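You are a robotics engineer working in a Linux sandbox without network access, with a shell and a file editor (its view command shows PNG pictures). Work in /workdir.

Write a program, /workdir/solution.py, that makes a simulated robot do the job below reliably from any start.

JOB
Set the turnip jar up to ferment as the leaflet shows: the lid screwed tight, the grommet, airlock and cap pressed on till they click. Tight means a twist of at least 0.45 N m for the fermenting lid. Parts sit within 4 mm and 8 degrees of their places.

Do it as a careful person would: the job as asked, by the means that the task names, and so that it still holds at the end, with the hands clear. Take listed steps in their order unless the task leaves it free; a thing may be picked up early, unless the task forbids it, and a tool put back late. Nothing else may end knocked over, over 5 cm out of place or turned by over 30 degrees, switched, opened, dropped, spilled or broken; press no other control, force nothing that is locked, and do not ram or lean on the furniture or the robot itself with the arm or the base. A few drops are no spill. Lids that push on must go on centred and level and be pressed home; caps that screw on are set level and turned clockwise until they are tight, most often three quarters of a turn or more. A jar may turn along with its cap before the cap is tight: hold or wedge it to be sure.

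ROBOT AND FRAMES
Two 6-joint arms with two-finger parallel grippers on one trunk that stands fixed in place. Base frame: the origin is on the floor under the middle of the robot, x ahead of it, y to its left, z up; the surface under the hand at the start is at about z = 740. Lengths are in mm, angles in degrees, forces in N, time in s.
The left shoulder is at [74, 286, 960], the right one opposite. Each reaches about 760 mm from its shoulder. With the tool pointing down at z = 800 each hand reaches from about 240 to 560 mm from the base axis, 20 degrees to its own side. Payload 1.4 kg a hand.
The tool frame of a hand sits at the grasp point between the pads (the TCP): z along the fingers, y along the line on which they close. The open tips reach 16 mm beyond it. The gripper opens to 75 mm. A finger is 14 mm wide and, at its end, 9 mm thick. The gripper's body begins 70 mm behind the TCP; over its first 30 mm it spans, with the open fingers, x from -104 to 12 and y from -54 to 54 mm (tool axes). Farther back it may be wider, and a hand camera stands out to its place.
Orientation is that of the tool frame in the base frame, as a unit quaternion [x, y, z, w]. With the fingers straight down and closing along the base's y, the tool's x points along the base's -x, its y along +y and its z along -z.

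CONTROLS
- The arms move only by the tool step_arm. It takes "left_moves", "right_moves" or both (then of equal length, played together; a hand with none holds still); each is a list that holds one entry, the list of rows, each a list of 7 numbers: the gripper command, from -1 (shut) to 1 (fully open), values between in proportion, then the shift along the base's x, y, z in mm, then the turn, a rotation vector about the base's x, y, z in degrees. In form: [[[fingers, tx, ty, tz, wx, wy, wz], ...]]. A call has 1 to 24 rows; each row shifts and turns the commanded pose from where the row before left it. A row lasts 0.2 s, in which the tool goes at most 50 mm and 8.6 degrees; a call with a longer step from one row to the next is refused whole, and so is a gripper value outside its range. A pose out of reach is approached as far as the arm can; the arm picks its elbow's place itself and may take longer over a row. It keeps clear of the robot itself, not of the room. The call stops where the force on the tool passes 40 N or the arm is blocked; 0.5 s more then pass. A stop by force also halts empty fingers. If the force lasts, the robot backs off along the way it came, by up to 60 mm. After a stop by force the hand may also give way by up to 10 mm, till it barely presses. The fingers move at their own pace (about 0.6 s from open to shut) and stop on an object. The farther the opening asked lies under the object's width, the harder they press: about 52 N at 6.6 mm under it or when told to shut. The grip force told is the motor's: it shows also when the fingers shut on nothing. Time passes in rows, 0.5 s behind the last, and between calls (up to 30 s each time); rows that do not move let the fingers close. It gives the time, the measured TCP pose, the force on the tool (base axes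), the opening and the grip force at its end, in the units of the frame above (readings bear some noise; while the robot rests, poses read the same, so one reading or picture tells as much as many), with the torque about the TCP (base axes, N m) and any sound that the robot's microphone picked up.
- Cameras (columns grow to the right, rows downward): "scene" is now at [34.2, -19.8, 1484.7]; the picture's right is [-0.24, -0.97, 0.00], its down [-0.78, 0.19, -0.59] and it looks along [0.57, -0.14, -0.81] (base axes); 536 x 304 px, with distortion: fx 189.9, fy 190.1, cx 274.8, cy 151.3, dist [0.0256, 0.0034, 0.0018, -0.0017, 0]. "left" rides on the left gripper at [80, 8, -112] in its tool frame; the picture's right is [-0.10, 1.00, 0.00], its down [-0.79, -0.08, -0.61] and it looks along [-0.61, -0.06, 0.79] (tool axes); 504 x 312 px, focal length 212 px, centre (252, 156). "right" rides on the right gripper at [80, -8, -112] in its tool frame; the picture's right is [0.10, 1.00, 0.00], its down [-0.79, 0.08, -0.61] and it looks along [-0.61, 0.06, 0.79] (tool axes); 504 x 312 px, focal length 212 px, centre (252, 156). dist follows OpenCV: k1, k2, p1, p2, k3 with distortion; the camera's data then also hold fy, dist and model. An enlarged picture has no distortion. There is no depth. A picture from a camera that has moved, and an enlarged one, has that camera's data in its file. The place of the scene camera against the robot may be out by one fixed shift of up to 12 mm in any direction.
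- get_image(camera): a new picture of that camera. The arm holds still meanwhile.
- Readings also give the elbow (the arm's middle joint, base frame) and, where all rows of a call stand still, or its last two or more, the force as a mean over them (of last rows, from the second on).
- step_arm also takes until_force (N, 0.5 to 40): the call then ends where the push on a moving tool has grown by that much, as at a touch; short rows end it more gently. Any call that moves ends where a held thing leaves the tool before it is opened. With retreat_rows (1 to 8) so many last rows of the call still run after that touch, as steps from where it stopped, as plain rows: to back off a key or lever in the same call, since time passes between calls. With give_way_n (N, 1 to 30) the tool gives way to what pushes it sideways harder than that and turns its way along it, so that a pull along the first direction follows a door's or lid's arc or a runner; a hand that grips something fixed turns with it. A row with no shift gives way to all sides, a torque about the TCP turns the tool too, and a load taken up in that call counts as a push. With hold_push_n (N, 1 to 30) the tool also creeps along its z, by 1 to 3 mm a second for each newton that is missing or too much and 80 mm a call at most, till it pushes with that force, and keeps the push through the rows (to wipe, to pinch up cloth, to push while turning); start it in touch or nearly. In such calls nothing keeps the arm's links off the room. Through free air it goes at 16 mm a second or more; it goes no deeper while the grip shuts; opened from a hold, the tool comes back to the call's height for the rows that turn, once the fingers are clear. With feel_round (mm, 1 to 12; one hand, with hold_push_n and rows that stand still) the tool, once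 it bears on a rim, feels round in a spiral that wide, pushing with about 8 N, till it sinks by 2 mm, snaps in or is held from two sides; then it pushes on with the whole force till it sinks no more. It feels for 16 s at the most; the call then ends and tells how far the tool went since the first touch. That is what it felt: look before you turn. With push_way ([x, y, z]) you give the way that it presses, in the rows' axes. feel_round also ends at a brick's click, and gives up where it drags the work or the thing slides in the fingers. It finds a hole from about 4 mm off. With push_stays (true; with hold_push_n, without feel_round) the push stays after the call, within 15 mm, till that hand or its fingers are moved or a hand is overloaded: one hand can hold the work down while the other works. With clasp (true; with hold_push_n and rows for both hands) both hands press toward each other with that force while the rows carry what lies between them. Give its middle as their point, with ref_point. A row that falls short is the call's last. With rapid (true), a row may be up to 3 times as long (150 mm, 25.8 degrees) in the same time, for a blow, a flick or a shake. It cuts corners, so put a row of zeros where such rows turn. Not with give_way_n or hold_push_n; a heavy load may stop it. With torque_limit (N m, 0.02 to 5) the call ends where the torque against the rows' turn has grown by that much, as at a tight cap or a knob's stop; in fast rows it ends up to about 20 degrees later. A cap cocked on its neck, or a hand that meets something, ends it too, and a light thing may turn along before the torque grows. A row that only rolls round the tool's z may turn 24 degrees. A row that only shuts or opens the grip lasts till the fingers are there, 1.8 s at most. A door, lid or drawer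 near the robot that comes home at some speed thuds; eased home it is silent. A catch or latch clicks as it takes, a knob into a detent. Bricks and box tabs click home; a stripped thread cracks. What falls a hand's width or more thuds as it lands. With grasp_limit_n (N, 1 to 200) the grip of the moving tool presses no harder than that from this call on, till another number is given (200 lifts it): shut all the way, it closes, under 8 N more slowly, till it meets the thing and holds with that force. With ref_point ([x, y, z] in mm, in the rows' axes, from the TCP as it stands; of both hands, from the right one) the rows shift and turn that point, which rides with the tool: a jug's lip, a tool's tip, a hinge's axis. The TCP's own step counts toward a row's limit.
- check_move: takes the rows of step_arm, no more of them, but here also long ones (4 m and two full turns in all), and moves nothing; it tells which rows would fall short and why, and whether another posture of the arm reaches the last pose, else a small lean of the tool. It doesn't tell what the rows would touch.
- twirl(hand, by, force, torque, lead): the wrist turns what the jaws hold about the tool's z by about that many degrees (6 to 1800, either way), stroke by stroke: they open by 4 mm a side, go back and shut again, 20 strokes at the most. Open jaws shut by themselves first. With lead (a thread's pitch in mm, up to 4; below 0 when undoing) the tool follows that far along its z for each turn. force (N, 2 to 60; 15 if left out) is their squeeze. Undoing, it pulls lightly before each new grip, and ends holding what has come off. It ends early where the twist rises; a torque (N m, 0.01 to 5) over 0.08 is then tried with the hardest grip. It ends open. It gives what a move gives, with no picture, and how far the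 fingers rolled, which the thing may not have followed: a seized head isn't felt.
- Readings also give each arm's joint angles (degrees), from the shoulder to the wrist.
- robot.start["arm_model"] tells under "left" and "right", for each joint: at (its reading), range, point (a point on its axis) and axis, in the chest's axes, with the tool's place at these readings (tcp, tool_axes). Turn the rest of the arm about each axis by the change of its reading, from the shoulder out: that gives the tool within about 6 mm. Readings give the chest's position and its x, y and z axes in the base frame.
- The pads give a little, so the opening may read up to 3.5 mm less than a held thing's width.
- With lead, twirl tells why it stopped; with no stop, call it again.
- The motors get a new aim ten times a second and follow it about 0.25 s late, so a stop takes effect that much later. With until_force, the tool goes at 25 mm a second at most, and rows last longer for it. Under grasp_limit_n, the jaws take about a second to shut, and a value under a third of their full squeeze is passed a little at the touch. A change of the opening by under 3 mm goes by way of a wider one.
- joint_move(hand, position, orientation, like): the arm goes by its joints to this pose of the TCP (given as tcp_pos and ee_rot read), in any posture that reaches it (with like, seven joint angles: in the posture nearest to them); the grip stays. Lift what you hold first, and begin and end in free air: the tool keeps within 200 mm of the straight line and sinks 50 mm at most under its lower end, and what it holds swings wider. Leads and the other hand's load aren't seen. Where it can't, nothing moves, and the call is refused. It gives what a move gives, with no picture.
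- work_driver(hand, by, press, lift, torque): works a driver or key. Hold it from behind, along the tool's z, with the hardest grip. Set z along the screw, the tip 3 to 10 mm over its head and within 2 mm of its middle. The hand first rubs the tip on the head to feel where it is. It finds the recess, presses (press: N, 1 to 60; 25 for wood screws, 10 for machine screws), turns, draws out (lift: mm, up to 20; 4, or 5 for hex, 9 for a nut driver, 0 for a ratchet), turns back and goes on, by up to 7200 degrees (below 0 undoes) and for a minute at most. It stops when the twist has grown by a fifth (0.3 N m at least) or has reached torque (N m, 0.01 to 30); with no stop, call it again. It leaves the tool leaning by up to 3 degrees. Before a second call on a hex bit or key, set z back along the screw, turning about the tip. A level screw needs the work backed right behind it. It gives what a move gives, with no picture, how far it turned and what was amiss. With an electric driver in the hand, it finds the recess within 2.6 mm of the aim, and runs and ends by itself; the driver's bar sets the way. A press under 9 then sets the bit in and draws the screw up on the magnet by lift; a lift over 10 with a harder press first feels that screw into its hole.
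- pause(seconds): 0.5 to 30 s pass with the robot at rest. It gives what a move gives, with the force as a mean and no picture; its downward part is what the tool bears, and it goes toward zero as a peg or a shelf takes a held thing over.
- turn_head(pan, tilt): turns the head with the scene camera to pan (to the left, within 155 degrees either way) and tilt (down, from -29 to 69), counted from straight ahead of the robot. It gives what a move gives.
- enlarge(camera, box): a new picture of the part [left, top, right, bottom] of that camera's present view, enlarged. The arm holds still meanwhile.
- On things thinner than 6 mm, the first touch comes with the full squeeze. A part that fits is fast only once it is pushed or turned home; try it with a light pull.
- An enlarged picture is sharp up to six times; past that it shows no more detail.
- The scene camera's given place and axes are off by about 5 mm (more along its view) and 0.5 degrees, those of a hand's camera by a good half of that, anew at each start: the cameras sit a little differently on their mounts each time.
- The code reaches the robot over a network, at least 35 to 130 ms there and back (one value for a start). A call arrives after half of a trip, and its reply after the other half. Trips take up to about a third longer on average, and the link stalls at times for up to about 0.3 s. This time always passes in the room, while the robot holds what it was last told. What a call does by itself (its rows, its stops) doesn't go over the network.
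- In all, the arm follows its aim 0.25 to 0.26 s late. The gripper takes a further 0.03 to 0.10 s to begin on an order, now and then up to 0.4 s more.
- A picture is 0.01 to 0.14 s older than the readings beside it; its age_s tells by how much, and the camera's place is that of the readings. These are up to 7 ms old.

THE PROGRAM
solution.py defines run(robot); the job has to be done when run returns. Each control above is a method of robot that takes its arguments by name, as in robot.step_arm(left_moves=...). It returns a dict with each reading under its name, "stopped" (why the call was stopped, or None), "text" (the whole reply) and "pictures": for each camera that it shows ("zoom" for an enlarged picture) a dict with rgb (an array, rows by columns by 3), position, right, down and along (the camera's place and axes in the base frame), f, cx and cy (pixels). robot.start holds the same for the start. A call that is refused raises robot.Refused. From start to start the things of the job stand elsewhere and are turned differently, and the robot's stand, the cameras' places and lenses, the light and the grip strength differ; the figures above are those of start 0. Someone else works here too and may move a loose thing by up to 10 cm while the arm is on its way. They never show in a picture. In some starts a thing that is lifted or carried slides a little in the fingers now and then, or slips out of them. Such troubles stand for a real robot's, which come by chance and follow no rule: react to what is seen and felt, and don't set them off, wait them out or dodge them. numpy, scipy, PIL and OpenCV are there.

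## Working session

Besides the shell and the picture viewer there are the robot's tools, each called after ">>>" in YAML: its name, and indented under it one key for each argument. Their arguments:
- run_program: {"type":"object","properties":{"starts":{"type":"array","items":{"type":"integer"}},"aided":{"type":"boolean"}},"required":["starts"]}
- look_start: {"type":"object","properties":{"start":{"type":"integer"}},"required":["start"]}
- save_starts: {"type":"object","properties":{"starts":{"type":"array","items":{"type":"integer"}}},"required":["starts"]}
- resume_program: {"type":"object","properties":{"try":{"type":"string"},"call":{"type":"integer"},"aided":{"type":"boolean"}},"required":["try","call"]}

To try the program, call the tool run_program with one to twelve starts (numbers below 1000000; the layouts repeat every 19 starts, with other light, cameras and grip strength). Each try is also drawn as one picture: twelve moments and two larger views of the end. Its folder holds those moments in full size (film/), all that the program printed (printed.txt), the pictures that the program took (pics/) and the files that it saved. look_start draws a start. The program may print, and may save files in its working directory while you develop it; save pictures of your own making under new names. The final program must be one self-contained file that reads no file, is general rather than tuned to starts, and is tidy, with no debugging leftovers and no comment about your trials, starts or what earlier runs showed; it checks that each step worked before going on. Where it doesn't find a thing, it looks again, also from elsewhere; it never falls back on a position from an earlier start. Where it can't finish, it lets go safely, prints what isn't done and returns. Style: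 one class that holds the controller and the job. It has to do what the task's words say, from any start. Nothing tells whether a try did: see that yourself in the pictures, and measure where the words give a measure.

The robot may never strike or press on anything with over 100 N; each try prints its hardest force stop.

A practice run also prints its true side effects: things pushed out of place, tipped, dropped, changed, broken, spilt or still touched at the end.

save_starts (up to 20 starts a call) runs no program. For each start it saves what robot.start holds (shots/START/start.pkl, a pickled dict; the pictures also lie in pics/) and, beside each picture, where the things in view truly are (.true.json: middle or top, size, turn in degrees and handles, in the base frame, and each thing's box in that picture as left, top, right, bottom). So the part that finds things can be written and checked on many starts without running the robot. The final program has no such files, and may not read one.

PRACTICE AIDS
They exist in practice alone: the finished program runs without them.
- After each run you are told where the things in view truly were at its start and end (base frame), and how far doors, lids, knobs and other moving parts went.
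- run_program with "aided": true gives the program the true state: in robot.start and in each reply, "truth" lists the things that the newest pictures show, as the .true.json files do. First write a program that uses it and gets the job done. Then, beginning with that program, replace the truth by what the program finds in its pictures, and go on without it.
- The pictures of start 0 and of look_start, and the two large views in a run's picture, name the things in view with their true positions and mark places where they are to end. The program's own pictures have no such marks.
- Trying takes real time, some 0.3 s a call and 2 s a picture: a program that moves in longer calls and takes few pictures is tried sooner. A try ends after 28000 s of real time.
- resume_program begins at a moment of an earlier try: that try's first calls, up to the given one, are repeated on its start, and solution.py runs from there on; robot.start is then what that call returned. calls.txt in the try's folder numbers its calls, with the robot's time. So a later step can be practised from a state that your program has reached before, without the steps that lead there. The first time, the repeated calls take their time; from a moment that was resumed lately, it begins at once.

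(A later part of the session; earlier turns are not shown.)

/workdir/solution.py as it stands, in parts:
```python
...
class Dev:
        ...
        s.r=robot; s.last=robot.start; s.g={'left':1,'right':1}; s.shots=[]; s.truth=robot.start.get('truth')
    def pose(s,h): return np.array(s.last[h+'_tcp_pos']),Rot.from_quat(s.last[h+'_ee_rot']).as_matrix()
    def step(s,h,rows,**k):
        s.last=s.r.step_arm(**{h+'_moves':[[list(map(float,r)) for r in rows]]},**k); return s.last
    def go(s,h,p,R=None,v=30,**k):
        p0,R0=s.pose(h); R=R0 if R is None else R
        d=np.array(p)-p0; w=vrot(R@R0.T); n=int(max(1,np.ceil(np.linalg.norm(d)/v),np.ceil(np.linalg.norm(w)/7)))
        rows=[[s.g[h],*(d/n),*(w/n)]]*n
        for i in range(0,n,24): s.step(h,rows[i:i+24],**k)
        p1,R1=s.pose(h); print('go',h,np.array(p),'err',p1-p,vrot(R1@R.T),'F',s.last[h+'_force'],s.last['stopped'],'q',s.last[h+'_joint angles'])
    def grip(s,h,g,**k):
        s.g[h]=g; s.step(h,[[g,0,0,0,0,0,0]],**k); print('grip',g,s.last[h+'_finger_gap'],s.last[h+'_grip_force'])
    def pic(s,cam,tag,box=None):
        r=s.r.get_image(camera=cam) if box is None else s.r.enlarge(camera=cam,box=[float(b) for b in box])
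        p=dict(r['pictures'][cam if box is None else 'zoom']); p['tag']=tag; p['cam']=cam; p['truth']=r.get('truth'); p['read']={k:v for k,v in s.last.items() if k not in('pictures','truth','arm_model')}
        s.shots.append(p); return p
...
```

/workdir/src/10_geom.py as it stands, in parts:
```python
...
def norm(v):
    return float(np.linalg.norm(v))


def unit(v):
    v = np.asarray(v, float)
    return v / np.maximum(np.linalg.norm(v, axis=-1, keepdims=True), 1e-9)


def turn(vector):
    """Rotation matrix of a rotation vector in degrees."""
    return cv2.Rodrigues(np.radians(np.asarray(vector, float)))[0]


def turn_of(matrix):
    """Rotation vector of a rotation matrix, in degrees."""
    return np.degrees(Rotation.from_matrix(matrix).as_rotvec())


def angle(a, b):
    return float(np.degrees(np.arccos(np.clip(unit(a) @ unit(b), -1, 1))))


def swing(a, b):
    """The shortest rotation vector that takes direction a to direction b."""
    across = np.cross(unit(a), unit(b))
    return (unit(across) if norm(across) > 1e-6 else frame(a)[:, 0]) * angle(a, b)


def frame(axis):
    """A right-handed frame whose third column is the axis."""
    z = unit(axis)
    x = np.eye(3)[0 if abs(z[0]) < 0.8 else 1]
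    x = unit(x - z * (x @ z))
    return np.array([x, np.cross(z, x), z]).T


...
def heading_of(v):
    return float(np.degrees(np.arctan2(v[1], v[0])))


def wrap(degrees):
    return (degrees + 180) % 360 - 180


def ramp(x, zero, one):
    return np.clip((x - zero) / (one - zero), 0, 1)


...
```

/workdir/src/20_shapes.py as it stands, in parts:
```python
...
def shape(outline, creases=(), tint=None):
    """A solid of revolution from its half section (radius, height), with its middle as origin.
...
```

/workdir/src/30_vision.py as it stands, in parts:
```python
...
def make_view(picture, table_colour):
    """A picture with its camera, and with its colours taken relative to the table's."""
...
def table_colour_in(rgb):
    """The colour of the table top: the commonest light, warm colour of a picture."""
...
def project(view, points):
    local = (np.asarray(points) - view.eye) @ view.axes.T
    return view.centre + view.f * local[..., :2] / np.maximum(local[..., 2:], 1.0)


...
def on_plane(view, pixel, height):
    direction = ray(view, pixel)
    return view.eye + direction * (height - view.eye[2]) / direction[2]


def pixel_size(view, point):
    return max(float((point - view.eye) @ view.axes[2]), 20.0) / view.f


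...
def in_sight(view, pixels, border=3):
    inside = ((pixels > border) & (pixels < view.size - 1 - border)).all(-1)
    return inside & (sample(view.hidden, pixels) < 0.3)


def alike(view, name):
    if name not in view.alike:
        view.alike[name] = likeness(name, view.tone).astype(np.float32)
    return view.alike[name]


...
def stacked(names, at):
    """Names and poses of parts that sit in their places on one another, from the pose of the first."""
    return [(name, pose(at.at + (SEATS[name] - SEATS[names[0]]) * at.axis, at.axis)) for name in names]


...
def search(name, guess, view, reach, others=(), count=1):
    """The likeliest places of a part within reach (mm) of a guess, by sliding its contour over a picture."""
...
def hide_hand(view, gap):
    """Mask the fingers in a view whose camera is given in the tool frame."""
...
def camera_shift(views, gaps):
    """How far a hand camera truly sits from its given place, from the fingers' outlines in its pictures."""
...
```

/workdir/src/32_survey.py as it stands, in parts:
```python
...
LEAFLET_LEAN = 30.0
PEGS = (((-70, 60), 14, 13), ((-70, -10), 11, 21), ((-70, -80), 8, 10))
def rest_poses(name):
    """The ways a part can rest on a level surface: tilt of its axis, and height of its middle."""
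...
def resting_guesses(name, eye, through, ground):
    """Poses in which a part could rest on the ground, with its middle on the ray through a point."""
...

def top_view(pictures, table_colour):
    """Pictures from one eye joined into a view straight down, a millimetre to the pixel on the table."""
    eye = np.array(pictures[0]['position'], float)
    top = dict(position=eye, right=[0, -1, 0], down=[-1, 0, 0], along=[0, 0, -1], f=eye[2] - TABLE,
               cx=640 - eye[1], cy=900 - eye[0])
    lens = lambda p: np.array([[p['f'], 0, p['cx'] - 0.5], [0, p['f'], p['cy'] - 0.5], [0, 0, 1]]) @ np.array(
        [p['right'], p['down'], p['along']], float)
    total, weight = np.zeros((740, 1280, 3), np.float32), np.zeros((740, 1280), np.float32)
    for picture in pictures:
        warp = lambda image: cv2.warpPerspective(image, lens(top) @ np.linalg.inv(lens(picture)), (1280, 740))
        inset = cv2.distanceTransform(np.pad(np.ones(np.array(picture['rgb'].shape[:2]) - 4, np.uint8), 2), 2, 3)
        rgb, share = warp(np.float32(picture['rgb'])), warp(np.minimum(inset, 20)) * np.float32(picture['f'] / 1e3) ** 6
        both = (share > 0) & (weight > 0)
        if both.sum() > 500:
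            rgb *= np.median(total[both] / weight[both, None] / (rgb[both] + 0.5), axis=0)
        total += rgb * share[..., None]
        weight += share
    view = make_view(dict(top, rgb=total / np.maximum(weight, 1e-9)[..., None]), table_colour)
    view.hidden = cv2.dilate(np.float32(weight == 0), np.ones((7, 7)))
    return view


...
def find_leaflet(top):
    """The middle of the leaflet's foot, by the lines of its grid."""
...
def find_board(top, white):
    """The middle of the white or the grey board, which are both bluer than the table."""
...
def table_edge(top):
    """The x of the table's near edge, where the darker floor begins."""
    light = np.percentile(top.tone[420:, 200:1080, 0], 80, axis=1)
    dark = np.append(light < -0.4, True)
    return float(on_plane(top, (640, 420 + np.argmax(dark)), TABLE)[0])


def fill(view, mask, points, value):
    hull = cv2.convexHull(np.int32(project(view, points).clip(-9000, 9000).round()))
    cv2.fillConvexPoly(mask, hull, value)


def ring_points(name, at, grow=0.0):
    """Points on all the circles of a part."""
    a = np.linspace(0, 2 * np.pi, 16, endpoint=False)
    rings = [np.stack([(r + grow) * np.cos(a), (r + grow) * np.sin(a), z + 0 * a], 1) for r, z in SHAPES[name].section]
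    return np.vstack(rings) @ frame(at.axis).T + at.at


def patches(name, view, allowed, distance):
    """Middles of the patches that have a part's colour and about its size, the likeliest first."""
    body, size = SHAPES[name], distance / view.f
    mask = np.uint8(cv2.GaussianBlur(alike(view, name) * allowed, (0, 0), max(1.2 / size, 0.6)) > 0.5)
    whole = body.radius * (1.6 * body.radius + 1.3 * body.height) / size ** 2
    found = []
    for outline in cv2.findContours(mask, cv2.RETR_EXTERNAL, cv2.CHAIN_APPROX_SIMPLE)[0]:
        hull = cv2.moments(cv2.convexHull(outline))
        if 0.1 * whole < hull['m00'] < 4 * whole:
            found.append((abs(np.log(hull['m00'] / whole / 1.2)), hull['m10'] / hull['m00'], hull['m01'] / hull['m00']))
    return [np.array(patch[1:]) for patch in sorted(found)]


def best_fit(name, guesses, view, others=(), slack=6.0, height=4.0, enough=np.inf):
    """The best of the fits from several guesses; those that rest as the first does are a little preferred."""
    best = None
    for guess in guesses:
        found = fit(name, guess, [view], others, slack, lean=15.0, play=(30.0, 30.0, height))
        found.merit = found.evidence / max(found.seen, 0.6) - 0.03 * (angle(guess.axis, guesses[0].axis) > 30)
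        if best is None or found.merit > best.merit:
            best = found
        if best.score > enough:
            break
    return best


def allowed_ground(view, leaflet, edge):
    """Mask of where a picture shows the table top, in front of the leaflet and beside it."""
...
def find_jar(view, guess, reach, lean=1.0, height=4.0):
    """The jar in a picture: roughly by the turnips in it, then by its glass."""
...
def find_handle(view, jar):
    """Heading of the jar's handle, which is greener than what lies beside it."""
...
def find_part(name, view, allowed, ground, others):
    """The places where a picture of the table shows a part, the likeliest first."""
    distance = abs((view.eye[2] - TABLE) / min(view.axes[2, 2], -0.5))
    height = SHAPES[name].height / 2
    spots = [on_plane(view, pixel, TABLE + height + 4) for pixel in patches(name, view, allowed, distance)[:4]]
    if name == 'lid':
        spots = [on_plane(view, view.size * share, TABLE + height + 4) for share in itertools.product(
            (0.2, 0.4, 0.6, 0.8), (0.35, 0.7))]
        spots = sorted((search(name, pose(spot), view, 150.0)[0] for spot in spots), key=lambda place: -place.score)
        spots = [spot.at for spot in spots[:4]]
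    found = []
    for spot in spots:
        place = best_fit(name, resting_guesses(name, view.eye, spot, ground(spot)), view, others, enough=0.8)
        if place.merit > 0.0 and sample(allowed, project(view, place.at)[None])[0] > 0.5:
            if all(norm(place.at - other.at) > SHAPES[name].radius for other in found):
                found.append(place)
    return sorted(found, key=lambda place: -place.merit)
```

>>> run_program:
  starts: [0,25,44]

```text
start 0: the program ran to its end; ended at 163 s after 352 calls; force stops 0; side effects: none; picture: runs/009_start0/film.png
truly, at the start (base frame, mm): turnip jar middle [545.0, -4.0, 815.0], turned 78.0 degrees; pickle follower middle [309.0, 190.0, 768.0], turned 14.0 degrees; stoneware weight middle [352.0, 22.0, 747.0], turned -129.0 degrees; stoneware weight middle [321.0, 309.0, 752.0], turned 110.0 degrees; jar gasket middle [527.0, 177.0, 761.0], turned -89.0 degrees; airlock bell middle [315.0, -85.0, 757.0], turned 97.0 degrees; fermenting lid middle [613.0, -346.0, 763.0], turned 91.0 degrees; lid grommet middle [442.0, -222.0, 758.0], turned 144.0 degrees; airlock cup middle [438.0, -285.0, 782.0], turned 110.0 degrees; airlock cap middle [447.0, -412.0, 747.0], turned 142.0 degrees; grey fermenting board middle [476.0, -255.0, 754.0], turned -90.0 degrees; white fermenting board middle [471.0, 231.0, 748.0], turned -89.0 degrees
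truly, at the end (base frame, mm): turnip jar middle [545.0, -4.0, 815.0], turned 78.0 degrees; pickle follower middle [309.0, 190.0, 768.0], turned 14.0 degrees; stoneware weight middle [352.0, 22.0, 747.0], turned -129.0 degrees; stoneware weight middle [321.0, 309.0, 752.0], turned 110.0 degrees; jar gasket middle [527.0, 177.0, 761.0], turned -89.0 degrees; airlock bell middle [315.0, -85.0, 757.0], turned 97.0 degrees; fermenting lid middle [613.0, -346.0, 763.0], turned 91.0 degrees; lid grommet middle [442.0, -222.0, 758.0], turned 144.0 degrees; airlock cup middle [438.0, -285.0, 782.0], turned 110.0 degrees; airlock cap middle [447.0, -412.0, 747.0], turned 142.0 degrees; grey fermenting board middle [476.0, -255.0, 754.0], turned -90.0 degrees; white fermenting board middle [471.0, 231.0, 748.0], turned -89.0 degrees

start 25: the program ran to its end; ended at 143 s after 52 calls; force stops 0; side effects: none; picture: runs/009_start25/film.png
truly, at the start (base frame, mm): turnip jar middle [407.0, 32.0, 815.0], turned -81.0 degrees; pickle follower middle [366.0, 247.0, 772.0], turned -155.0 degrees; stoneware weight middle [507.0, 360.0, 755.0], turned -103.0 degrees; stoneware weight middle [309.0, 343.0, 747.0], turned 90.0 degrees; jar gasket middle [548.0, 224.0, 761.0], turned -88.0 degrees; airlock bell middle [319.0, -250.0, 757.0], turned 129.0 degrees; fermenting lid middle [567.0, -146.0, 766.0], turned -5.0 degrees; lid grommet middle [381.0, -104.0, 758.0], turned -91.0 degrees; airlock cup middle [607.0, -283.0, 782.0], turned -83.0 degrees; airlock cap middle [448.0, -335.0, 752.0], turned -151.0 degrees; grey fermenting board middle [482.0, -197.0, 754.0], turned -87.0 degrees; white fermenting board middle [491.0, 277.0, 748.0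], turned -88.0 degrees
truly, at the end (base frame, mm): turnip jar middle [407.0, 32.0, 815.0], turned -81.0 degrees; pickle follower middle [366.0, 247.0, 772.0], turned -155.0 degrees; stoneware weight middle [507.0, 360.0, 755.0], turned -103.0 degrees; stoneware weight middle [309.0, 343.0, 747.0], turned 90.0 degrees; jar gasket middle [548.0, 224.0, 761.0], turned -88.0 degrees; airlock bell middle [319.0, -250.0, 757.0], turned 129.0 degrees; fermenting lid middle [567.0, -146.0, 766.0], turned -5.0 degrees; lid grommet middle [381.0, -104.0, 758.0], turned -91.0 degrees; airlock cup middle [607.0, -283.0, 782.0], turned -83.0 degrees; airlock cap middle [448.0, -335.0, 752.0], turned -151.0 degrees; white fermenting board middle [491.0, 277.0, 748.0], turned -88.0 degrees; grey fermenting board middle [482.0, -197.0, 754.0], turned -87.0 degrees

start 44: the program ran to its end; ended at 144 s after 52 calls; force stops 0; side effects: none; picture: runs/009_start44/film.png
truly, at the start (base frame, mm): turnip jar middle [407.0, 32.0, 815.0], turned -81.0 degrees; pickle follower middle [366.0, 246.0, 772.0], turned -155.0 degrees; stoneware weight middle [507.0, 360.0, 755.0], turned -103.0 degrees; stoneware weight middle [309.0, 343.0, 747.0], turned 90.0 degrees; jar gasket middle [548.0, 224.0, 761.0], turned -88.0 degrees; airlock bell middle [319.0, -251.0, 757.0], turned 129.0 degrees; fermenting lid middle [567.0, -147.0, 766.0], turned -6.0 degrees; lid grommet middle [381.0, -104.0, 758.0], turned -91.0 degrees; airlock cup middle [607.0, -284.0, 782.0], turned -83.0 degrees; airlock cap middle [448.0, -335.0, 752.0], turned -151.0 degrees; white fermenting board middle [491.0, 277.0, 748.0], turned -88.0 degrees; grey fermenting board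 middle [482.0, -197.0, 754.0], turned -87.0 degrees
truly, at the end (base frame, mm): turnip jar middle [407.0, 32.0, 815.0], turned -81.0 degrees; pickle follower middle [366.0, 246.0, 772.0], turned -155.0 degrees; stoneware weight middle [507.0, 360.0, 755.0], turned -103.0 degrees; stoneware weight middle [309.0, 343.0, 747.0], turned 90.0 degrees; jar gasket middle [548.0, 224.0, 761.0], turned -88.0 degrees; airlock bell middle [319.0, -251.0, 757.0], turned 129.0 degrees; fermenting lid middle [567.0, -147.0, 766.0], turned -6.0 degrees; lid grommet middle [381.0, -104.0, 758.0], turned -91.0 degrees; airlock cup middle [607.0, -284.0, 782.0], turned -83.0 degrees; airlock cap middle [448.0, -335.0, 752.0], turned -151.0 degrees; white fermenting board middle [491.0, 277.0, 748.0], turned -88.0 degrees; grey fermenting board middle [482.0, -197.0, 754.0], turned -87.0 degrees
```

```bash
cd /workdir && cat > tmp/v1.py <<'E'
import pickle,numpy as np,re,collections
np.set_printoptions(precision=2,suppress=True,linewidth=200)
O=[pickle.load(open(f'runs/009_start{s}/out.pkl','rb')) for s in (0,25,44)]
for k in range(10): print(O[0]['hyst'][k][0][0],O[0]['hyst'][k][1].round(0),'|'.join(str(o['hyst'][k][2]) for o in O),np.mean([o['hyst'][k][3] for o in O],0))
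for r in (300,520):
  for m in range(4):
    E=np.array([a[3] for o in O for a in o['app'] if a[1]==r and a[2]==m]); B=np.array([a[4] for o in O for a in o['app'] if a[1]==r and a[2]==m])
    print(r,m,'err mean',E.mean(0),'sd',E.std(0),' dither bias',B.mean(0),B.std(0))
C=O[0]['chk']; print(C[0]); print(C[-1][4]['text']); seen=collections.Counter()
row={}
for z,y,t,r,c in C:
    k=re.sub(r'-?\d+\.?\d*','#',c['text'])[:150]; seen[k]+=1; row.setdefault((z,y,t),[]).append(list(seen).index(k))
for i,(k,n) in enumerate(seen.items()): print(i,n,k)
for k,v in row.items(): print(k,v)
E
python tmp/v1.py
```

```text
l [-10.   7. 117.  46.  90.  -0.] [0.45 1.   0.9  0.65 0.7  0.55]|[0.4  1.05 0.9  0.55 0.65 0.7 ]|[0.55 1.2  1.05 0.7  0.85 0.9 ] [-0.04  0.27  0.16 -0.1  -0.01 -0.06]
r [-10.   7. 117.  46.  90.  -0.] [0.35 1.05 1.1  1.   0.7  0.85]|[0.55 0.9  0.85 0.9  0.9  0.8 ]|[0.55 1.05 1.25 1.05 0.85 0.8 ] [0.04 0.06 0.18 0.02 0.07 0.01]
l [-10.   7. 110.  28.  90.  -0.] [0.25 1.   0.95 0.85 0.45 0.5 ]|[0.5  1.5  1.35 1.   0.7  0.8 ]|[0.45 1.45 1.55 1.3  0.8  0.95] [0.07 0.37 0.01 0.03 0.08 0.08]
r [-10.   7. 110.  28.  90.  -0.] [0.4  1.25 1.2  1.2  0.85 0.9 ]|[0.3  1.2  1.5  1.55 0.6  0.55]|[0.45 1.2  1.35 1.35 0.85 0.75] [ 0.02  0.07  0.21  0.08  0.06 -0.  ]
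l [-10.  24.  68.  48.  90.  -0.] [0.3  1.5  0.95 0.95 0.65 0.7 ]|[0.3  1.75 1.2  1.   0.7  0.75]|[0.35 1.65 1.   0.85 0.75 0.85] [ 0.02  0.23  0.37 -0.08  0.06  0.08]
r [-10.  24.  68.  48.  90.  -0.] [0.35 1.5  1.2  1.05 0.8  0.9 ]|[0.35 1.85 1.65 1.5  0.7  0.75]|[0.4  1.55 1.25 1.25 0.85 0.75] [ 0.1   0.26  0.35 -0.04  0.24  0.01]
l [-10.  35.  67.  30.  90.  -0.] [0.2  1.9  1.25 1.2  0.5  0.65]|[0.4  2.   1.65 1.65 0.75 0.85]|[0.35 1.85 1.05 0.85 0.75 0.9 ] [-0.04  0.32  0.04  0.14  0.04 -0.02]
r [-10.  35.  67.  30.  90.  -0.] [0.3  1.8  1.35 1.5  0.9  1.  ]|[0.25 1.75 1.65 1.7  0.75 0.55]|[0.4  1.8  1.25 1.5  0.95 0.7 ] [ 0.03  0.05  0.5  -0.09  0.11 -0.01]
l [-10.  35.  96.  14.  90.  -0.] [0.45 1.75 1.2  1.05 0.95 0.8 ]|[0.45 1.55 0.75 0.7  0.75 0.85]|[0.35 1.65 0.95 0.75 0.75 1.  ] [-0.06  0.26  0.24  0.05  0.04 -0.13]
r [-10.  35.  96.  14.  90.  -0.] [0.45 1.55 1.   1.05 0.95 0.9 ]|[0.3  1.55 0.9  1.15 0.8  0.7 ]|[0.2  1.45 0.85 1.1  0.7  0.75] [-0.03  0.09  0.36  0.08  0.04  0.  ]
300 0 err mean [-0.21 -0.08  0.61] sd [0.87 0.3  0.79]  dither bias [-1.25  0.26 -1.7 ] [0.64 0.39 0.3 ]
300 1 err mean [ 0.05 -0.03  1.39] sd [1.38 0.27 1.32]  dither bias [-1.19  0.28 -1.46] [0.58 0.36 0.56]
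300 2 err mean [-1.11  0.07  0.28] sd [0.73 0.27 0.82]  dither bias [-0.9   0.17 -1.43] [0.29 0.34 0.42]
300 3 err mean [-0.75  0.05 -0.91] sd [0.44 0.71 0.32]  dither bias [-1.09  0.13 -1.2 ] [0.43 0.58 0.49]
520 0 err mean [ 0.09 -0.08  0.82] sd [1.22 0.75 1.68]  dither bias [-1.21  0.35 -3.27] [1.14 1.53 0.96]
520 1 err mean [ 0.43 -0.11  0.14] sd [1.12 0.36 3.47]  dither bias [-1.37  0.41 -2.46] [1.12 1.19 1.38]
520 2 err mean [-0.39 -0.1   0.09] sd [0.48 0.83 1.57]  dither bias [-1.32  0.48 -3.14] [1.03 1.12 1.24]
520 3 err mean [ 0.02 -0.04  0.24] sd [0.69 0.76 1.43]  dither bias [-1.14  0.42 -2.64] [1.13 1.11 1.31]
(752, -40, -20, 170, {'stopped': None, 'text': "left hand would fall short: row 1 (row 1: the arm would meet the robot's body; short by 14.0 mm and 3.0 degrees; no clear posture reaches the last pose from here; it does with the tool turned by [-11.0, 9.0, 5.0] degrees about the base axes)", 'left hand would fall short': "row 1 (row 1: the arm would meet the robot's body; short by 14.0 mm and 3.0 degrees; no clear posture reaches the last pose from here; it does with the tool turned by [-11.0, 9.0, 5.0] degrees about the base axes)"})
every row is in reach
0 83 left hand would fall short: row # (row #: the arm would meet the robot's body; short by # mm and # degrees; no clear posture reaches the last pose fro
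1 213 every row is in reach
2 4 left hand would fall short: row # (row #: joint # at its end (# is at the shoulder); short by # mm and # degrees; no clear posture reaches the last po
(752, -40, -20) [0, 1, 1, 1, 1, 1, 1, 1, 1, 1]
(752, -40, 0) [0, 0, 0, 1, 1, 1, 1, 1, 1, 1]
(752, -40, 20) [0, 0, 0, 0, 0, 1, 1, 1, 1, 1]
(752, -40, 40) [0, 0, 0, 0, 0, 1, 1, 1, 1, 1]
(752, -40, 60) [0, 0, 0, 0, 0, 0, 1, 1, 1, 1]
(752, 0, -20) [1, 1, 1, 1, 1, 1, 1, 1, 1, 1]
(752, 0, 0) [0, 1, 1, 1, 1, 1, 1, 1, 1, 1]
(752, 0, 20) [0, 0, 0, 1, 1, 1, 1, 1, 1, 1]
(752, 0, 40) [0, 0, 0, 0, 1, 1, 1, 1, 1, 1]
(752, 0, 60) [0, 0, 0, 0, 2, 2, 1, 1, 1, 1]
(752, 30, -20) [1, 1, 1, 1, 1, 1, 1, 1, 1, 1]
(752, 30, 0) [0, 0, 1, 1, 1, 1, 1, 1, 1, 1]
(752, 30, 20) [0, 0, 0, 0, 1, 1, 1, 1, 1, 1]
(752, 30, 40) [0, 0, 0, 0, 0, 1, 1, 1, 1, 1]
(752, 30, 60) [0, 0, 0, 0, 0, 2, 1, 1, 1, 1]
(810, -40, -20) [0, 1, 1, 1, 1, 1, 1, 1, 1, 1]
(810, -40, 0) [0, 1, 1, 1, 1, 1, 1, 1, 1, 1]
(810, -40, 20) [0, 0, 1, 1, 1, 1, 1, 1, 1, 1]
(810, -40, 40) [0, 0, 0, 0, 0, 1, 1, 1, 1, 1]
(810, -40, 60) [0, 0, 0, 0, 0, 0, 1, 1, 1, 1]
(810, 0, -20) [1, 1, 1, 1, 1, 1, 1, 1, 1, 1]
(810, 0, 0) [1, 1, 1, 1, 1, 1, 1, 1, 1, 1]
(810, 0, 20) [0, 1, 1, 1, 1, 1, 1, 1, 1, 1]
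(810, 0, 40) [0, 0, 0, 0, 1, 1, 1, 1, 1, 1]
(810, 0, 60) [0, 0, 0, 0, 2, 1, 1, 1, 1, 1]
(810, 30, -20) [1, 1, 1, 1, 1, 1, 1, 1, 1, 1]
(810, 30, 0) [1, 1, 1, 1, 1, 1, 1, 1, 1, 1]
(810, 30, 20) [0, 1, 1, 1, 1, 1, 1, 1, 1, 1]
(810, 30, 40) [0, 0, 0, 0, 0, 1, 1, 1, 1, 1]
(810, 30, 60) [0, 0, 0, 0, 0, 1, 1, 1, 1, 1]
```

```bash
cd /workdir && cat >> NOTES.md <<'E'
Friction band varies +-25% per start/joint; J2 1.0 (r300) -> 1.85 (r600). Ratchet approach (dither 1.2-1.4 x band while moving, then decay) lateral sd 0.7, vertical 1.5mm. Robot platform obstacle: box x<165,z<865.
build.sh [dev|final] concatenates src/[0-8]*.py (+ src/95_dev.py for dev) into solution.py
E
cat > src/40_arm.py <<'E'


# ---------------------------------------------------------------- the arms

SIDES = {'left': 1, 'right': -1}
JOINT_LOW = np.array([-148.0, -88.0, 2.0, -88.0, 2.0, -118.0])
JOINT_HIGH = np.array([173.0, 118.0, 175.0, 88.0, 178.0, 118.0])
STIFFNESS = np.array([80.0, 80.0, 80.0, 10.0, 10.0, 10.0])
FRICTION = np.array([0.4, 1.5, 1.15, 1.05, 0.75, 0.8])
SHAKE = np.array([1, 1, -1, 1, 1, 1])
FINGERS_DOWN = np.diag([-1.0, 1.0, -1.0])
PAD = np.array([1.0, 0.0, 9.0])
TIP = 6.5

# A camera's error: six joint offsets (degrees), a shift of its base (mm) and a twist of its mount (degrees).
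NO_ERROR = np.zeros(12)
HAND_ERROR = np.array([0.7, 0.7, 0.9, 3.0, 2.0, 2.0, 5.0, 5.0, 5.0, 0.35, 0.35, 0.35])
SCENE_ERROR = np.array([1.0, 1.0, 1.0, 1.0, 1.0, 1.0, 9.0, 9.0, 9.0, 0.6, 0.6, 0.6])


def about(k, degrees):
    """Rotation matrices about the k-th coordinate axis."""
    a, i, j = np.radians(degrees), (k + 1) % 3, (k + 2) % 3
    matrix = np.zeros(np.shape(a) + (3, 3))
    matrix[..., k, k] = 1
    matrix[..., i, i] = matrix[..., j, j] = np.cos(a)
    matrix[..., j, i], matrix[..., i, j] = np.sin(a), -np.sin(a)
    return matrix


def tool(heading, tilt):
    """Axes of a tool that leans outward from straight down, with its camera underneath."""
    return about(2, heading) @ about(1, -np.asarray(tilt)) @ FINGERS_DOWN


def forward(hand, joints, error=NO_ERROR):
    """Where the elbow, the wrist and the tool are at these joint readings."""
    side, q = SIDES[hand], np.moveaxis(np.asarray(joints) + error[:6], -1, 0)
    yaw = about(2, -side * q[0])
    elbow = error[6:9] + [60, 300 * side, 960] + yaw @ [20, 0, 0] + yaw @ about(1, q[1]) @ [0, 0, 264]
    wrist = elbow + yaw @ about(1, q[1] + q[2] - 90) @ [245, 0, 60]
    pitch = yaw @ about(1, q[1] + q[2] + q[3] - 180)
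    axes = pitch @ about(0, side * (q[4] - 90)) @ about(2, side * q[5]) @ FINGERS_DOWN
    return Data(elbow=elbow, wrist=wrist, at=wrist + pitch @ [0, 0, -74] + axes @ [44, 0, 166.3],
                axes=axes @ turn(error[9:]))


def inverse(hand, at, axes, error=NO_ERROR):
    """Joint readings that put the tool there; not a number where it is too far."""
    side, axes = SIDES[hand], axes @ turn(-error[9:])
    x, y, z = np.moveaxis(at - axes @ [44, 0, 166.3] - error[6:9] - [60, 300 * side, 960], -1, 0)
    yaw = np.degrees(np.arctan2(y, x))
    rest = about(2, -yaw) @ axes @ FINGERS_DOWN
    pitch = np.degrees(np.arctan2(rest[..., 0, 2], rest[..., 2, 2]))
    roll = -np.degrees(np.arcsin(np.clip(rest[..., 1, 2], -1, 1)))
    rest = about(0, -roll) @ about(1, -pitch) @ rest
    spin = np.degrees(np.arctan2(rest[..., 1, 0], rest[..., 0, 0]))
    out, up = np.hypot(x, y) - 20 + 74 * np.sin(np.radians(pitch)), z + 74 * np.cos(np.radians(pitch))
    upper, fore, span = 264.0, np.hypot(245, 60), np.hypot(out, up)
    with np.errstate(invalid='ignore'):
        shoulder = 90 - np.degrees(np.arctan2(up, out) + np.arccos((upper**2 + span**2 - fore**2) / (2 * upper * span)))
        elbow = 180 + np.degrees(np.arctan2(60, 245) - np.arccos((upper**2 + fore**2 - span**2) / (2 * upper * fore)))
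    joints = [-side * yaw, shoulder, elbow, wrap(pitch - shoulder - elbow + 180), 90 + side * roll, side * spin]
    return np.stack(joints, -1) - error[:6]


def strain(joints):
    """How awkward a posture is: near a joint's end, twisted or stretched. Infinite where it can't be held."""
    room = np.minimum(joints - JOINT_LOW, JOINT_HIGH - joints).min(-1)
    cost = 2 * ramp(room, 18, 4) ** 2 + 3 * ramp(joints[..., 2], 60, 24) ** 2
    cost = cost + 0.5 * ((joints[..., 4] - 90) / 45) ** 2 + 0.4 * (joints[..., 5] / 70) ** 2
    return np.where((room > 4) & (joints[..., 2] > 24), cost, np.inf)


def lean_on(hand, joints, force, torque=(0, 0, 0)):
    """By how much the soft joints must be told to go on, so that the tool pushes with this force and torque."""
    here, moved = forward(hand, joints), forward(hand, joints + 0.01 * np.eye(6))
    arms = (moved.at - here.at) / 1000 @ force + np.radians(turn_of(moved.axes @ here.axes.T)) @ torque
    return np.degrees(arms / np.radians(0.01) / STIFFNESS)


def hand_balls(gap):
    """Balls (x, y, z, radius) that cover a hand, in its tool frame: four for the tips, then the fingers, then the rest."""
    finger = [(3, 3, 11, 4), (-2, 3, 11, 4), (2, 4, -3, 6), (-14, 3, -4, 5), (0, 7, -22, 8), (-24, 6, -23, 7),
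              (-5, 13, -45, 13), (-36, 11, -47, 12), (-5, 14, -64, 15), (-45, 13, -66, 14), (-85, 12, -70, 13)]
    balls = [(x, side * (gap / 2 + y), z, radius) for x, y, z, radius in finger for side in (-1, 1)]
    balls += [(x, y, -84, 19) for x in (-86, -46, -6) for y in (-38, 0, 38)]
    balls += [(-44, 0, z, 40) for z in (-122, -166, -205, -240)]
    return np.array(balls + [(82, 0, -114, 22), (50, 0, -128, 10), (20, 0, -140, 10)], float)


def block(at, half, axes=np.eye(3)):
    """An obstacle: a box with three half sizes, or a cylinder with its radius and half height."""
    return Data(at=np.array(at, float), half=np.array(half, float), axes=axes)


def blocks_of(name, at):
    """Cylinders that cover a part."""
    section, cuts = SHAPES[name].section, {'follower': [-20.0], 'lid': [2.0], 'jar': [54.0]}.get(name, [])
    heights = [section[:, 1].min(), *cuts, section[:, 1].max()]
    return [block(at.at + at.axis * (low + high) / 2, (section[section[:, 1] >= low, 0].max(), (high - low) / 2),
                  frame(at.axis)) for low, high in zip(heights, heights[1:])]


def distance_to(blocks, points):
    least = np.full(points.shape[:-1], 500.0, np.float32)
    flat = points.reshape(-1, 3)
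    low, high = flat.min(0), flat.max(0)
    for each in blocks:
        if norm(each.at - np.clip(each.at, low, high)) < norm(each.half) + 90:
            local = abs(np.float32(points - each.at) @ np.float32(each.axes))
            sizes = [local[..., 0], local[..., 1]] if len(each.half) == 3 else [np.hypot(local[..., 0], local[..., 1])]
            beyond = [size - half for size, half in zip([*sizes, local[..., 2]], np.float32(each.half))]
            outside = np.sqrt(sum(np.maximum(part, 0) ** 2 for part in beyond))
            least = np.minimum(least, outside + np.minimum(np.maximum.reduce(beyond), 0))
    return least


def clearances(place, balls, blocks):
    """For each posture, the room around each ball of the hand and, last, around the forearm."""
    points = place.at[:, None] + balls[:, :3] @ np.swapaxes(place.axes, 1, 2)
    forearm = [place.wrist + share * (place.elbow - place.wrist) for share in (0.2, 0.45, 0.7)]
    room = distance_to(blocks, np.concatenate([points, np.stack(forearm, 1)], 1))
    return room - np.append(balls[:, 3], [38, 38, 38])


def adjust(cameras, sightings):
    """Find the cameras' errors, and the things' places, that agree best with all that was seen."""
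    things = list({id(seen.thing): seen.thing for seen in sightings}.values())
    index = {id(thing): 12 * len(cameras) + 3 * k for k, thing in enumerate(things)}
    for _ in range(5):
        normal = np.zeros((12 * len(cameras) + 3 * len(things),) * 2)
        moment = np.zeros(len(normal))

        def add(columns, rows, miss, soft=np.inf):
            weight = 1 / (1 + miss @ miss / soft ** 2)
            normal[np.ix_(columns, columns)] += weight * rows.T @ rows
            moment[columns] -= weight * rows.T @ miss

        for k, (name, camera) in enumerate(cameras.items()):
            own, mine = np.arange(12) + 12 * k, [seen for seen in sightings if seen.camera == name]
            errors = camera.error + np.vstack([np.zeros(12), 0.01 * np.eye(12)])
            sizes = np.array([expected_error(name, camera, error) for error in errors])
            add(own, (sizes[1:] - sizes[0]).T / 0.01, sizes[0])
            if not mine:
                continue
            places = [camera_base(name, camera, np.array([seen.joints for seen in mine]), error) for error in errors]
            at = np.array([p.at + (p.axes @ np.array([s.at for s in mine])[..., None])[..., 0] for p in places])
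            axis = np.array([(p.axes @ np.array([s.axis for s in mine])[..., None])[..., :2, 0] for p in places])
            for i, seen in enumerate(mine):
                rows = seen.weights @ np.hstack([(at[1:, i] - at[0, i]).T / 0.01, -np.eye(3)])
                add(np.append(own, index[id(seen.thing)] + np.arange(3)), rows,
                    seen.weights @ (at[0, i] - seen.thing.at), 4.0)
                add(own, seen.upright * (axis[1:, i] - axis[0, i]).T / 0.01, seen.upright * axis[0, i], 3.0)
        for thing in things:
            add([index[id(thing)] + 2], np.eye(1) / thing.doubt, (thing.at[2:] - thing.height) / thing.doubt, 4.0)
        step = np.linalg.solve(normal + 1e-4 * np.eye(len(normal)), moment)
        for k, camera in enumerate(cameras.values()):
            camera.error = camera.error + step[12 * k:12 * k + 12]
        for thing in things:
            thing.at = thing.at + step[index[id(thing)]:index[id(thing)] + 3]


def camera_base(name, camera, joints, error):
    """The frame that a camera rides on: the tool of a hand, or the head."""
    if name in SIDES:
        return forward(name, joints, error)
    return Data(at=camera.home + error[6:9], axes=turn(error[9:]))


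def expected_error(name, camera, error):
    """An error in units of its usual size. A hand is about where it reads in its posture at the start."""
    if name not in SIDES:
        return error / SCENE_ERROR
    off = forward(name, camera.home, error).at - forward(name, camera.home).at
    return np.concatenate([error[:6], off, error[9:]]) / HAND_ERROR


# ---------------------------------------------------------------- how the parts are handled

ORDER = ['follower', 'weight', 'weight', 'gasket', 'lid', 'grommet', 'cup', 'bell', 'cap']


def handling(width, levels, meet, lean, stop=0.0, press=0.0, aside=0.0):
    """How a part is gripped and put on.

    The pads close on a width, aside from the axis, at one of these levels over the part's foot (the
    first is the one for fitting it). The part meets the jar so far above its seat, and is let go at
    stop above it or pressed home with a force. Let go with no more than this lean, it lands upright.
    """
    return Data(width=width, levels=levels, meet=meet, lean=lean, stop=stop, press=press, aside=aside)


PARTS = {
    'follower': handling(12.0, (37.0, 28.0), meet=51.0, lean=45.0),
    'weight': handling(54.0, (7.5,), meet=45.0, lean=45.0, stop=30.0),
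    'gasket': handling(10.0, (7.5,), meet=7.5, lean=65.0, aside=40.0),
    'lid': handling(52.0, (28.0,), meet=18.0, lean=45.0),
    'grommet': handling(26.0, (18.5, 14.0), meet=11.0, lean=12.0, press=20.0),
    'cup': handling(36.0, (40.0,), meet=19.0, lean=0.0, press=20.0),
    'bell': handling(21.0, (30.0, 17.0), meet=40.0, lean=15.0, stop=19.0),
    'cap': handling(42.0, (7.5,), meet=12.0, lean=45.0, press=20.0),
}
TILTS = np.arange(-180.0, 180.0, 5.0)
HEADINGS = np.arange(-180.0, 180.0, 10.0)


def holds(name):
    """The ways to hold a part: the level of the pads over its middle, and their offset from its axis."""
    part = PARTS[name]
    return [(level - SHAPES[name].height / 2, side * part.aside)
            for level in part.levels for side in ((-1, 1) if part.aside else (0,))]


def grip_on(at, hold, heading, tilt):
    """Place and axes of the tool that holds a part so; heading and tilt count from the part's axis."""
    axes = frame(at.axis) @ tool(heading, tilt)
    return at.at + hold[0] * at.axis + hold[1] * axes[..., 1] - axes @ PAD, axes


def rise_over(name, at, hold):
    """How far the hand must rise from a grip for the finger tips to clear the part."""
    return ring_points(name, at)[:, 2].max() - (at.at + hold[0] * at.axis)[2] + TIP + 9
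E
cat > src/50_job.py <<'E'


# ---------------------------------------------------------------- the controller and the job

class Fermenter:
    """Sets the turnip jar up to ferment. A step that goes wrong raises RuntimeError and is tried again."""

    def __init__(self, robot):
        self.robot, self.now = robot, dict(robot.start)
        self.arms = {hand: Data(aim=self.joints(hand), gap=75.0, friction=FRICTION, load=None) for hand in SIDES}
        self.cameras = {name: Data(error=NO_ERROR, shift=np.zeros(3), colour=None, lens=None,
                                   home=self.joints(name) if name in SIDES else None) for name in (*SIDES, 'scene')}
        self.sightings, self.things, self.fitted = [], [], []
        self.jar = self.handle = self.leaflet = self.edge = self.rack = None
        self.boards = []

    # ------------------------------------------------------------ readings and motion

    def call(self, control, **arguments):
        reply = getattr(self.robot, control)(**arguments)
        self.now.update(reply)
        return reply

    def reading(self, hand):
        return np.array(self.now[hand + '_tcp_pos']), Rotation.from_quat(self.now[hand + '_ee_rot']).as_matrix()

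    def joints(self, hand):
        """The joint angles, reckoned from the tool's reading, which is finer than their own."""
        read = np.array(self.now[hand + '_joint angles'])[[0, 1, 3, 4, 5, 6]]
        reckoned = inverse(hand, *self.reading(hand))
        return reckoned if abs(reckoned - read).max() < 1 else read

    def tool(self, hand):
        """Where the tool truly is."""
        return forward(hand, self.joints(hand), self.cameras[hand].error)

    def solve(self, hand, at, axes):
        joints = inverse(hand, at, axes, self.cameras[hand].error)
        if not ((joints > JOINT_LOW + 1) & (joints < JOINT_HIGH - 1)).all():
            raise RuntimeError(f'the {hand} arm does not reach there')
        return joints

    def play(self, hand, path, gaps=None, **options):
        """Tell an arm these joint angles, one to a row. Returns what the robot said."""
        arm, rows, said = self.arms[hand], [], ''
        places = forward(hand, np.vstack([arm.aim, path]))
        shifts = np.diff(places.at, axis=0)
        turns = turn_of(places.axes[1:] @ np.swapaxes(places.axes[:-1], 1, 2))
        for shift, turned, gap in zip(shifts, turns, [arm.gap] * len(path) if gaps is None else gaps):
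            count = int(max(norm(shift) / 49, norm(turned) / 8.4)) + 1
            rows += [[float(x) for x in (gap / 37.5 - 1, *shift / count, *turned / count)]] * count
            arm.gap = gap
        for first in range(0, len(rows), 24):
            reply = self.call('step_arm', **{hand + '_moves': [rows[first:first + 24]]}, **options)
            said += reply['text']
            if reply['stopped']:
                arm.aim = self.joints(hand)
                if not options:
                    raise RuntimeError(f"the {hand} arm stopped: {reply['stopped']}")
                return said
        arm.aim = np.array(path[-1])
        return said

    def sweep(self, hand, corners, pace=1.0):
        """Move through these postures, starting and ending softly."""
        corners = np.vstack([self.arms[hand].aim, corners])
        steps = np.diff(corners, axis=0)
        ways = np.linalg.norm(np.diff(forward(hand, corners).at, axis=0), axis=1)
        rows = np.maximum.reduce([ways / 28, abs(steps).max(1) / 5, abs(steps[:, 1:4].sum(1)) / 5]) / pace + 1e-3
        marks = np.append(0, np.cumsum(rows))
        count = int(np.ceil(marks[-1])) + 2
        speeds = np.minimum(np.minimum(np.arange(count), np.arange(count)[::-1]) + 1, 3)
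        times = np.cumsum(speeds) / speeds.sum() * marks[-1]
        self.play(hand, np.array([np.interp(times, marks, joint) for joint in corners.T]).T)

    def friction(self, hand, joints):
        """Half the band (degrees) in which each joint sticks; it is wider the farther the arm reaches."""
        reach = np.hypot(*(forward(hand, joints).at[:2] - [60, 300 * SIDES[hand]]))
        return self.arms[hand].friction * (1 + np.array([0, 0.0016, 0.0006, 0.0006, 0, 0]) * (reach - 480))

    def tremble(self, hand, path, fading=8, strength=1.3):
        """A path with a tremor on it that keeps the joints from sticking, and that fades out at its end."""
        path = np.vstack([path, np.repeat(path[-1:], fading + 1, axis=0)])
        sizes = np.concatenate([np.full(len(path) - fading - 1, strength), np.linspace(strength, 0.7, fading), [0]])
        wave = np.where((np.arange(len(path)) + 1) // 2 % 2, -1.0, 1.0) * sizes
        return path + np.outer(wave, SHAKE * self.friction(hand, path[-1]))

    def line(self, hand, at, axes, step):
        """Postures along the straight line from the tool's aim to a pose."""
        here = forward(hand, self.arms[hand].aim, self.cameras[hand].error)
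        turned = turn_of(axes @ here.axes.T)
        count = int(max(norm(at - here.at), 3 * norm(turned)) / step) + 1
        shares = np.arange(1, count + 1) / count
        return self.solve(hand, here.at + np.outer(shares, at - here.at),
                          np.array([turn(share * turned) @ here.axes for share in shares]))

    def ease(self, hand, at, axes, step=3.5, within=np.inf, free=True):
        """Bring the tool to a pose exactly. In free air the aim is then tied to where the arm came to rest."""
        for _ in range(3):
            self.play(hand, self.tremble(hand, self.line(hand, at, axes, step)))
            if free:
                self.arms[hand].aim = self.joints(hand)
            miss = self.tool(hand).at - at
            if norm(miss * [1, 1, 0.5]) < within:
                break
        return miss

    def shift(self, hand, by, pace=1.0):
        """Move the tool straight, by as much of this shift as the arm can."""
        here = forward(hand, self.arms[hand].aim, self.cameras[hand].error)
        path = inverse(hand, here.at + np.outer(np.arange(1, 9) / 8, by), here.axes, self.cameras[hand].error)
        reached = ((path > JOINT_LOW + 1) & (path < JOINT_HIGH - 1)).all(1) & (path[:, 2] > 18)
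        if reached[0]:
            self.sweep(hand, path[np.cumprod(reached) > 0], pace)

    def open(self, hand, gap):
        arm = self.arms[hand]
        if abs(arm.gap - min(gap, 75)) > 0.5:
            self.play(hand, [arm.aim] * 3, [min(gap, 75)] * 3)
        arm.load = None

    def shut(self, hand, width):
        """Close the fingers gently on something of this width, then with their whole force."""
        arm = self.arms[hand]
        gaps = [*np.arange(arm.gap - 6, max(width - 4, 1), -6), 0, 0, 0]
        self.play(hand, [arm.aim] * len(gaps), gaps)
        if not width - 5 < self.now[hand + '_finger_gap'] < width + 3:
            raise RuntimeError(f"the fingers shut to {self.now[hand + '_finger_gap']} mm, not on {width:.0f}")

    # ------------------------------------------------------------ keeping clear

    def ground(self, points):
        """Height of the table, a board or the gasket's rack under these points."""
        height = np.full(np.shape(points)[:-1], TABLE)
        for board in self.boards:
            height[(abs((points - board.at) @ board.axes)[..., :2] < [130, 120]).all(-1)] = TABLE + BOARD
        if self.rack is not None:
            height[np.linalg.norm((points - self.rack)[..., :2], axis=-1) < 47] = TABLE + 2 * BOARD
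        return height

    def furniture(self):
        """All that stands still: the robot's stand, the table, the boards and the leaflet."""
        found = [block((0, 0, 565), (165, 700, 300)), block((500, -760, 900), (700, 130, 600))]
        found.append(block(((self.edge or 200) + 500, 0, TABLE - 50), (500, 900, 50)))
        found += [block(board.at, (130, 120, BOARD), board.axes) for board in self.boards]
        if self.boards:
            grey = self.boards[1]
            found += [block(grey.at + grey.axes @ [*spot, BOARD], size) for spot, *size in PEGS]
        if self.rack is not None:
            found.append(block([*self.rack[:2], TABLE + BOARD], (47, BOARD)))
        if self.leaflet is not None:
            sheet = self.leaflet.axes @ about(1, LEAFLET_LEAN)
            found.append(block(self.leaflet.at + sheet @ [25, 0, 150], (30, 215, 160), sheet))
        return found

    def obstacles(self, hand, but=None):
        found = self.furniture() + [block((100, -440 * SIDES[hand], 1200), (240, 195, 340))]
        for thing in self.things + self.fitted[3:] + [self.jar]:
            if thing is not None and thing is not but:
                found += blocks_of(thing.name, thing)
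        if self.handle is not None:
            found.append(block(self.jar.at + 72 * level(self.handle) - 8 * UP, (25, 10, 39), about(2, self.handle)))
        return found

    def room(self, hand, postures):
        """For each posture, the least room around the arm and what it holds."""
        arm = self.arms[hand]
        balls = hand_balls(max(arm.gap, self.now[hand + '_finger_gap']))
        if arm.load:
            rings = ring_points(arm.load.name, arm.load)[::2]
            balls = np.vstack([balls, np.column_stack([rings, np.ones(len(rings))])])
        return clearances(forward(hand, postures, self.cameras[hand].error), balls, self.obstacles(hand)).min(1)

    def travel(self, hand, goal):
        """Go to a posture by the shortest way that keeps well clear of everything."""
        error, start = self.cameras[hand].error, self.arms[hand].aim
        ends = forward(hand, np.array([start, goal]), error)
        if abs(goal - start).max() < 0.5:
            return

        def detours(k):
            inward = -unit((ends.at[k] - [60, 300 * SIDES[hand], 0]) * [1, 1, 0])
            ways = [up * UP + back * inward for up in (40, 90, 150, 220) for back in (0, 60, 130)]
            postures = inverse(hand, ends.at[k] + ways, ends.axes[k], error)
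            return [[]] + [[posture] for posture in postures[np.isfinite(strain(postures))]]

        def shortfall(route):
            postures = np.vstack([np.linspace(a, b, int(abs(b - a).max() / 1.5) + 2) for a, b in zip(route, route[1:])])
            room, at = self.room(hand, postures), forward(hand, postures, error).at
            near_ends = [room[k] - 1 + 0.2 * np.linalg.norm(at - at[k], axis=1) for k in (0, -1)]
            return (np.minimum(np.minimum(*near_ends), 24) - room).max()

        high = [[], *([inverse(hand, [60, 300 * SIDES[hand], 1080] + 330 * level(heading), tool(heading, 35))]
                      for heading in SIDES[hand] * np.array([-45, -15, 15]))]
        routes = [np.array([start, *a, *b, *c, goal]) for a, b, c in itertools.product(detours(0), high, detours(1))]
        routes.sort(key=lambda route: np.linalg.norm(np.diff(route, axis=0) * [1, 1, 0.7, 0.5, 0.4, 0.3], axis=1).sum())
        tried = []
        for route in routes[:30] + routes[30::4]:
            tried.append((shortfall(route), route))
            if tried[-1][0] <= 0:
                break
        lack, route = min(tried, key=lambda pair: pair[0])
        if lack > 10:
            raise RuntimeError(f'no clear way for the {hand} arm')
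        self.sweep(hand, route[1:], 0.8 if self.arms[hand].load else 1.1)

    def park(self, hand):
        side = SIDES[hand]
        self.travel(hand, inverse(hand, np.array([290, 375 * side, 1100]), tool(12 * side, 35)))

    # ------------------------------------------------------------ looking

    def base_of(self, name):
        camera = self.cameras[name]
        return camera_base(name, camera, self.joints(name) if name in SIDES else None, camera.error)

    def snap(self, name, points=None):
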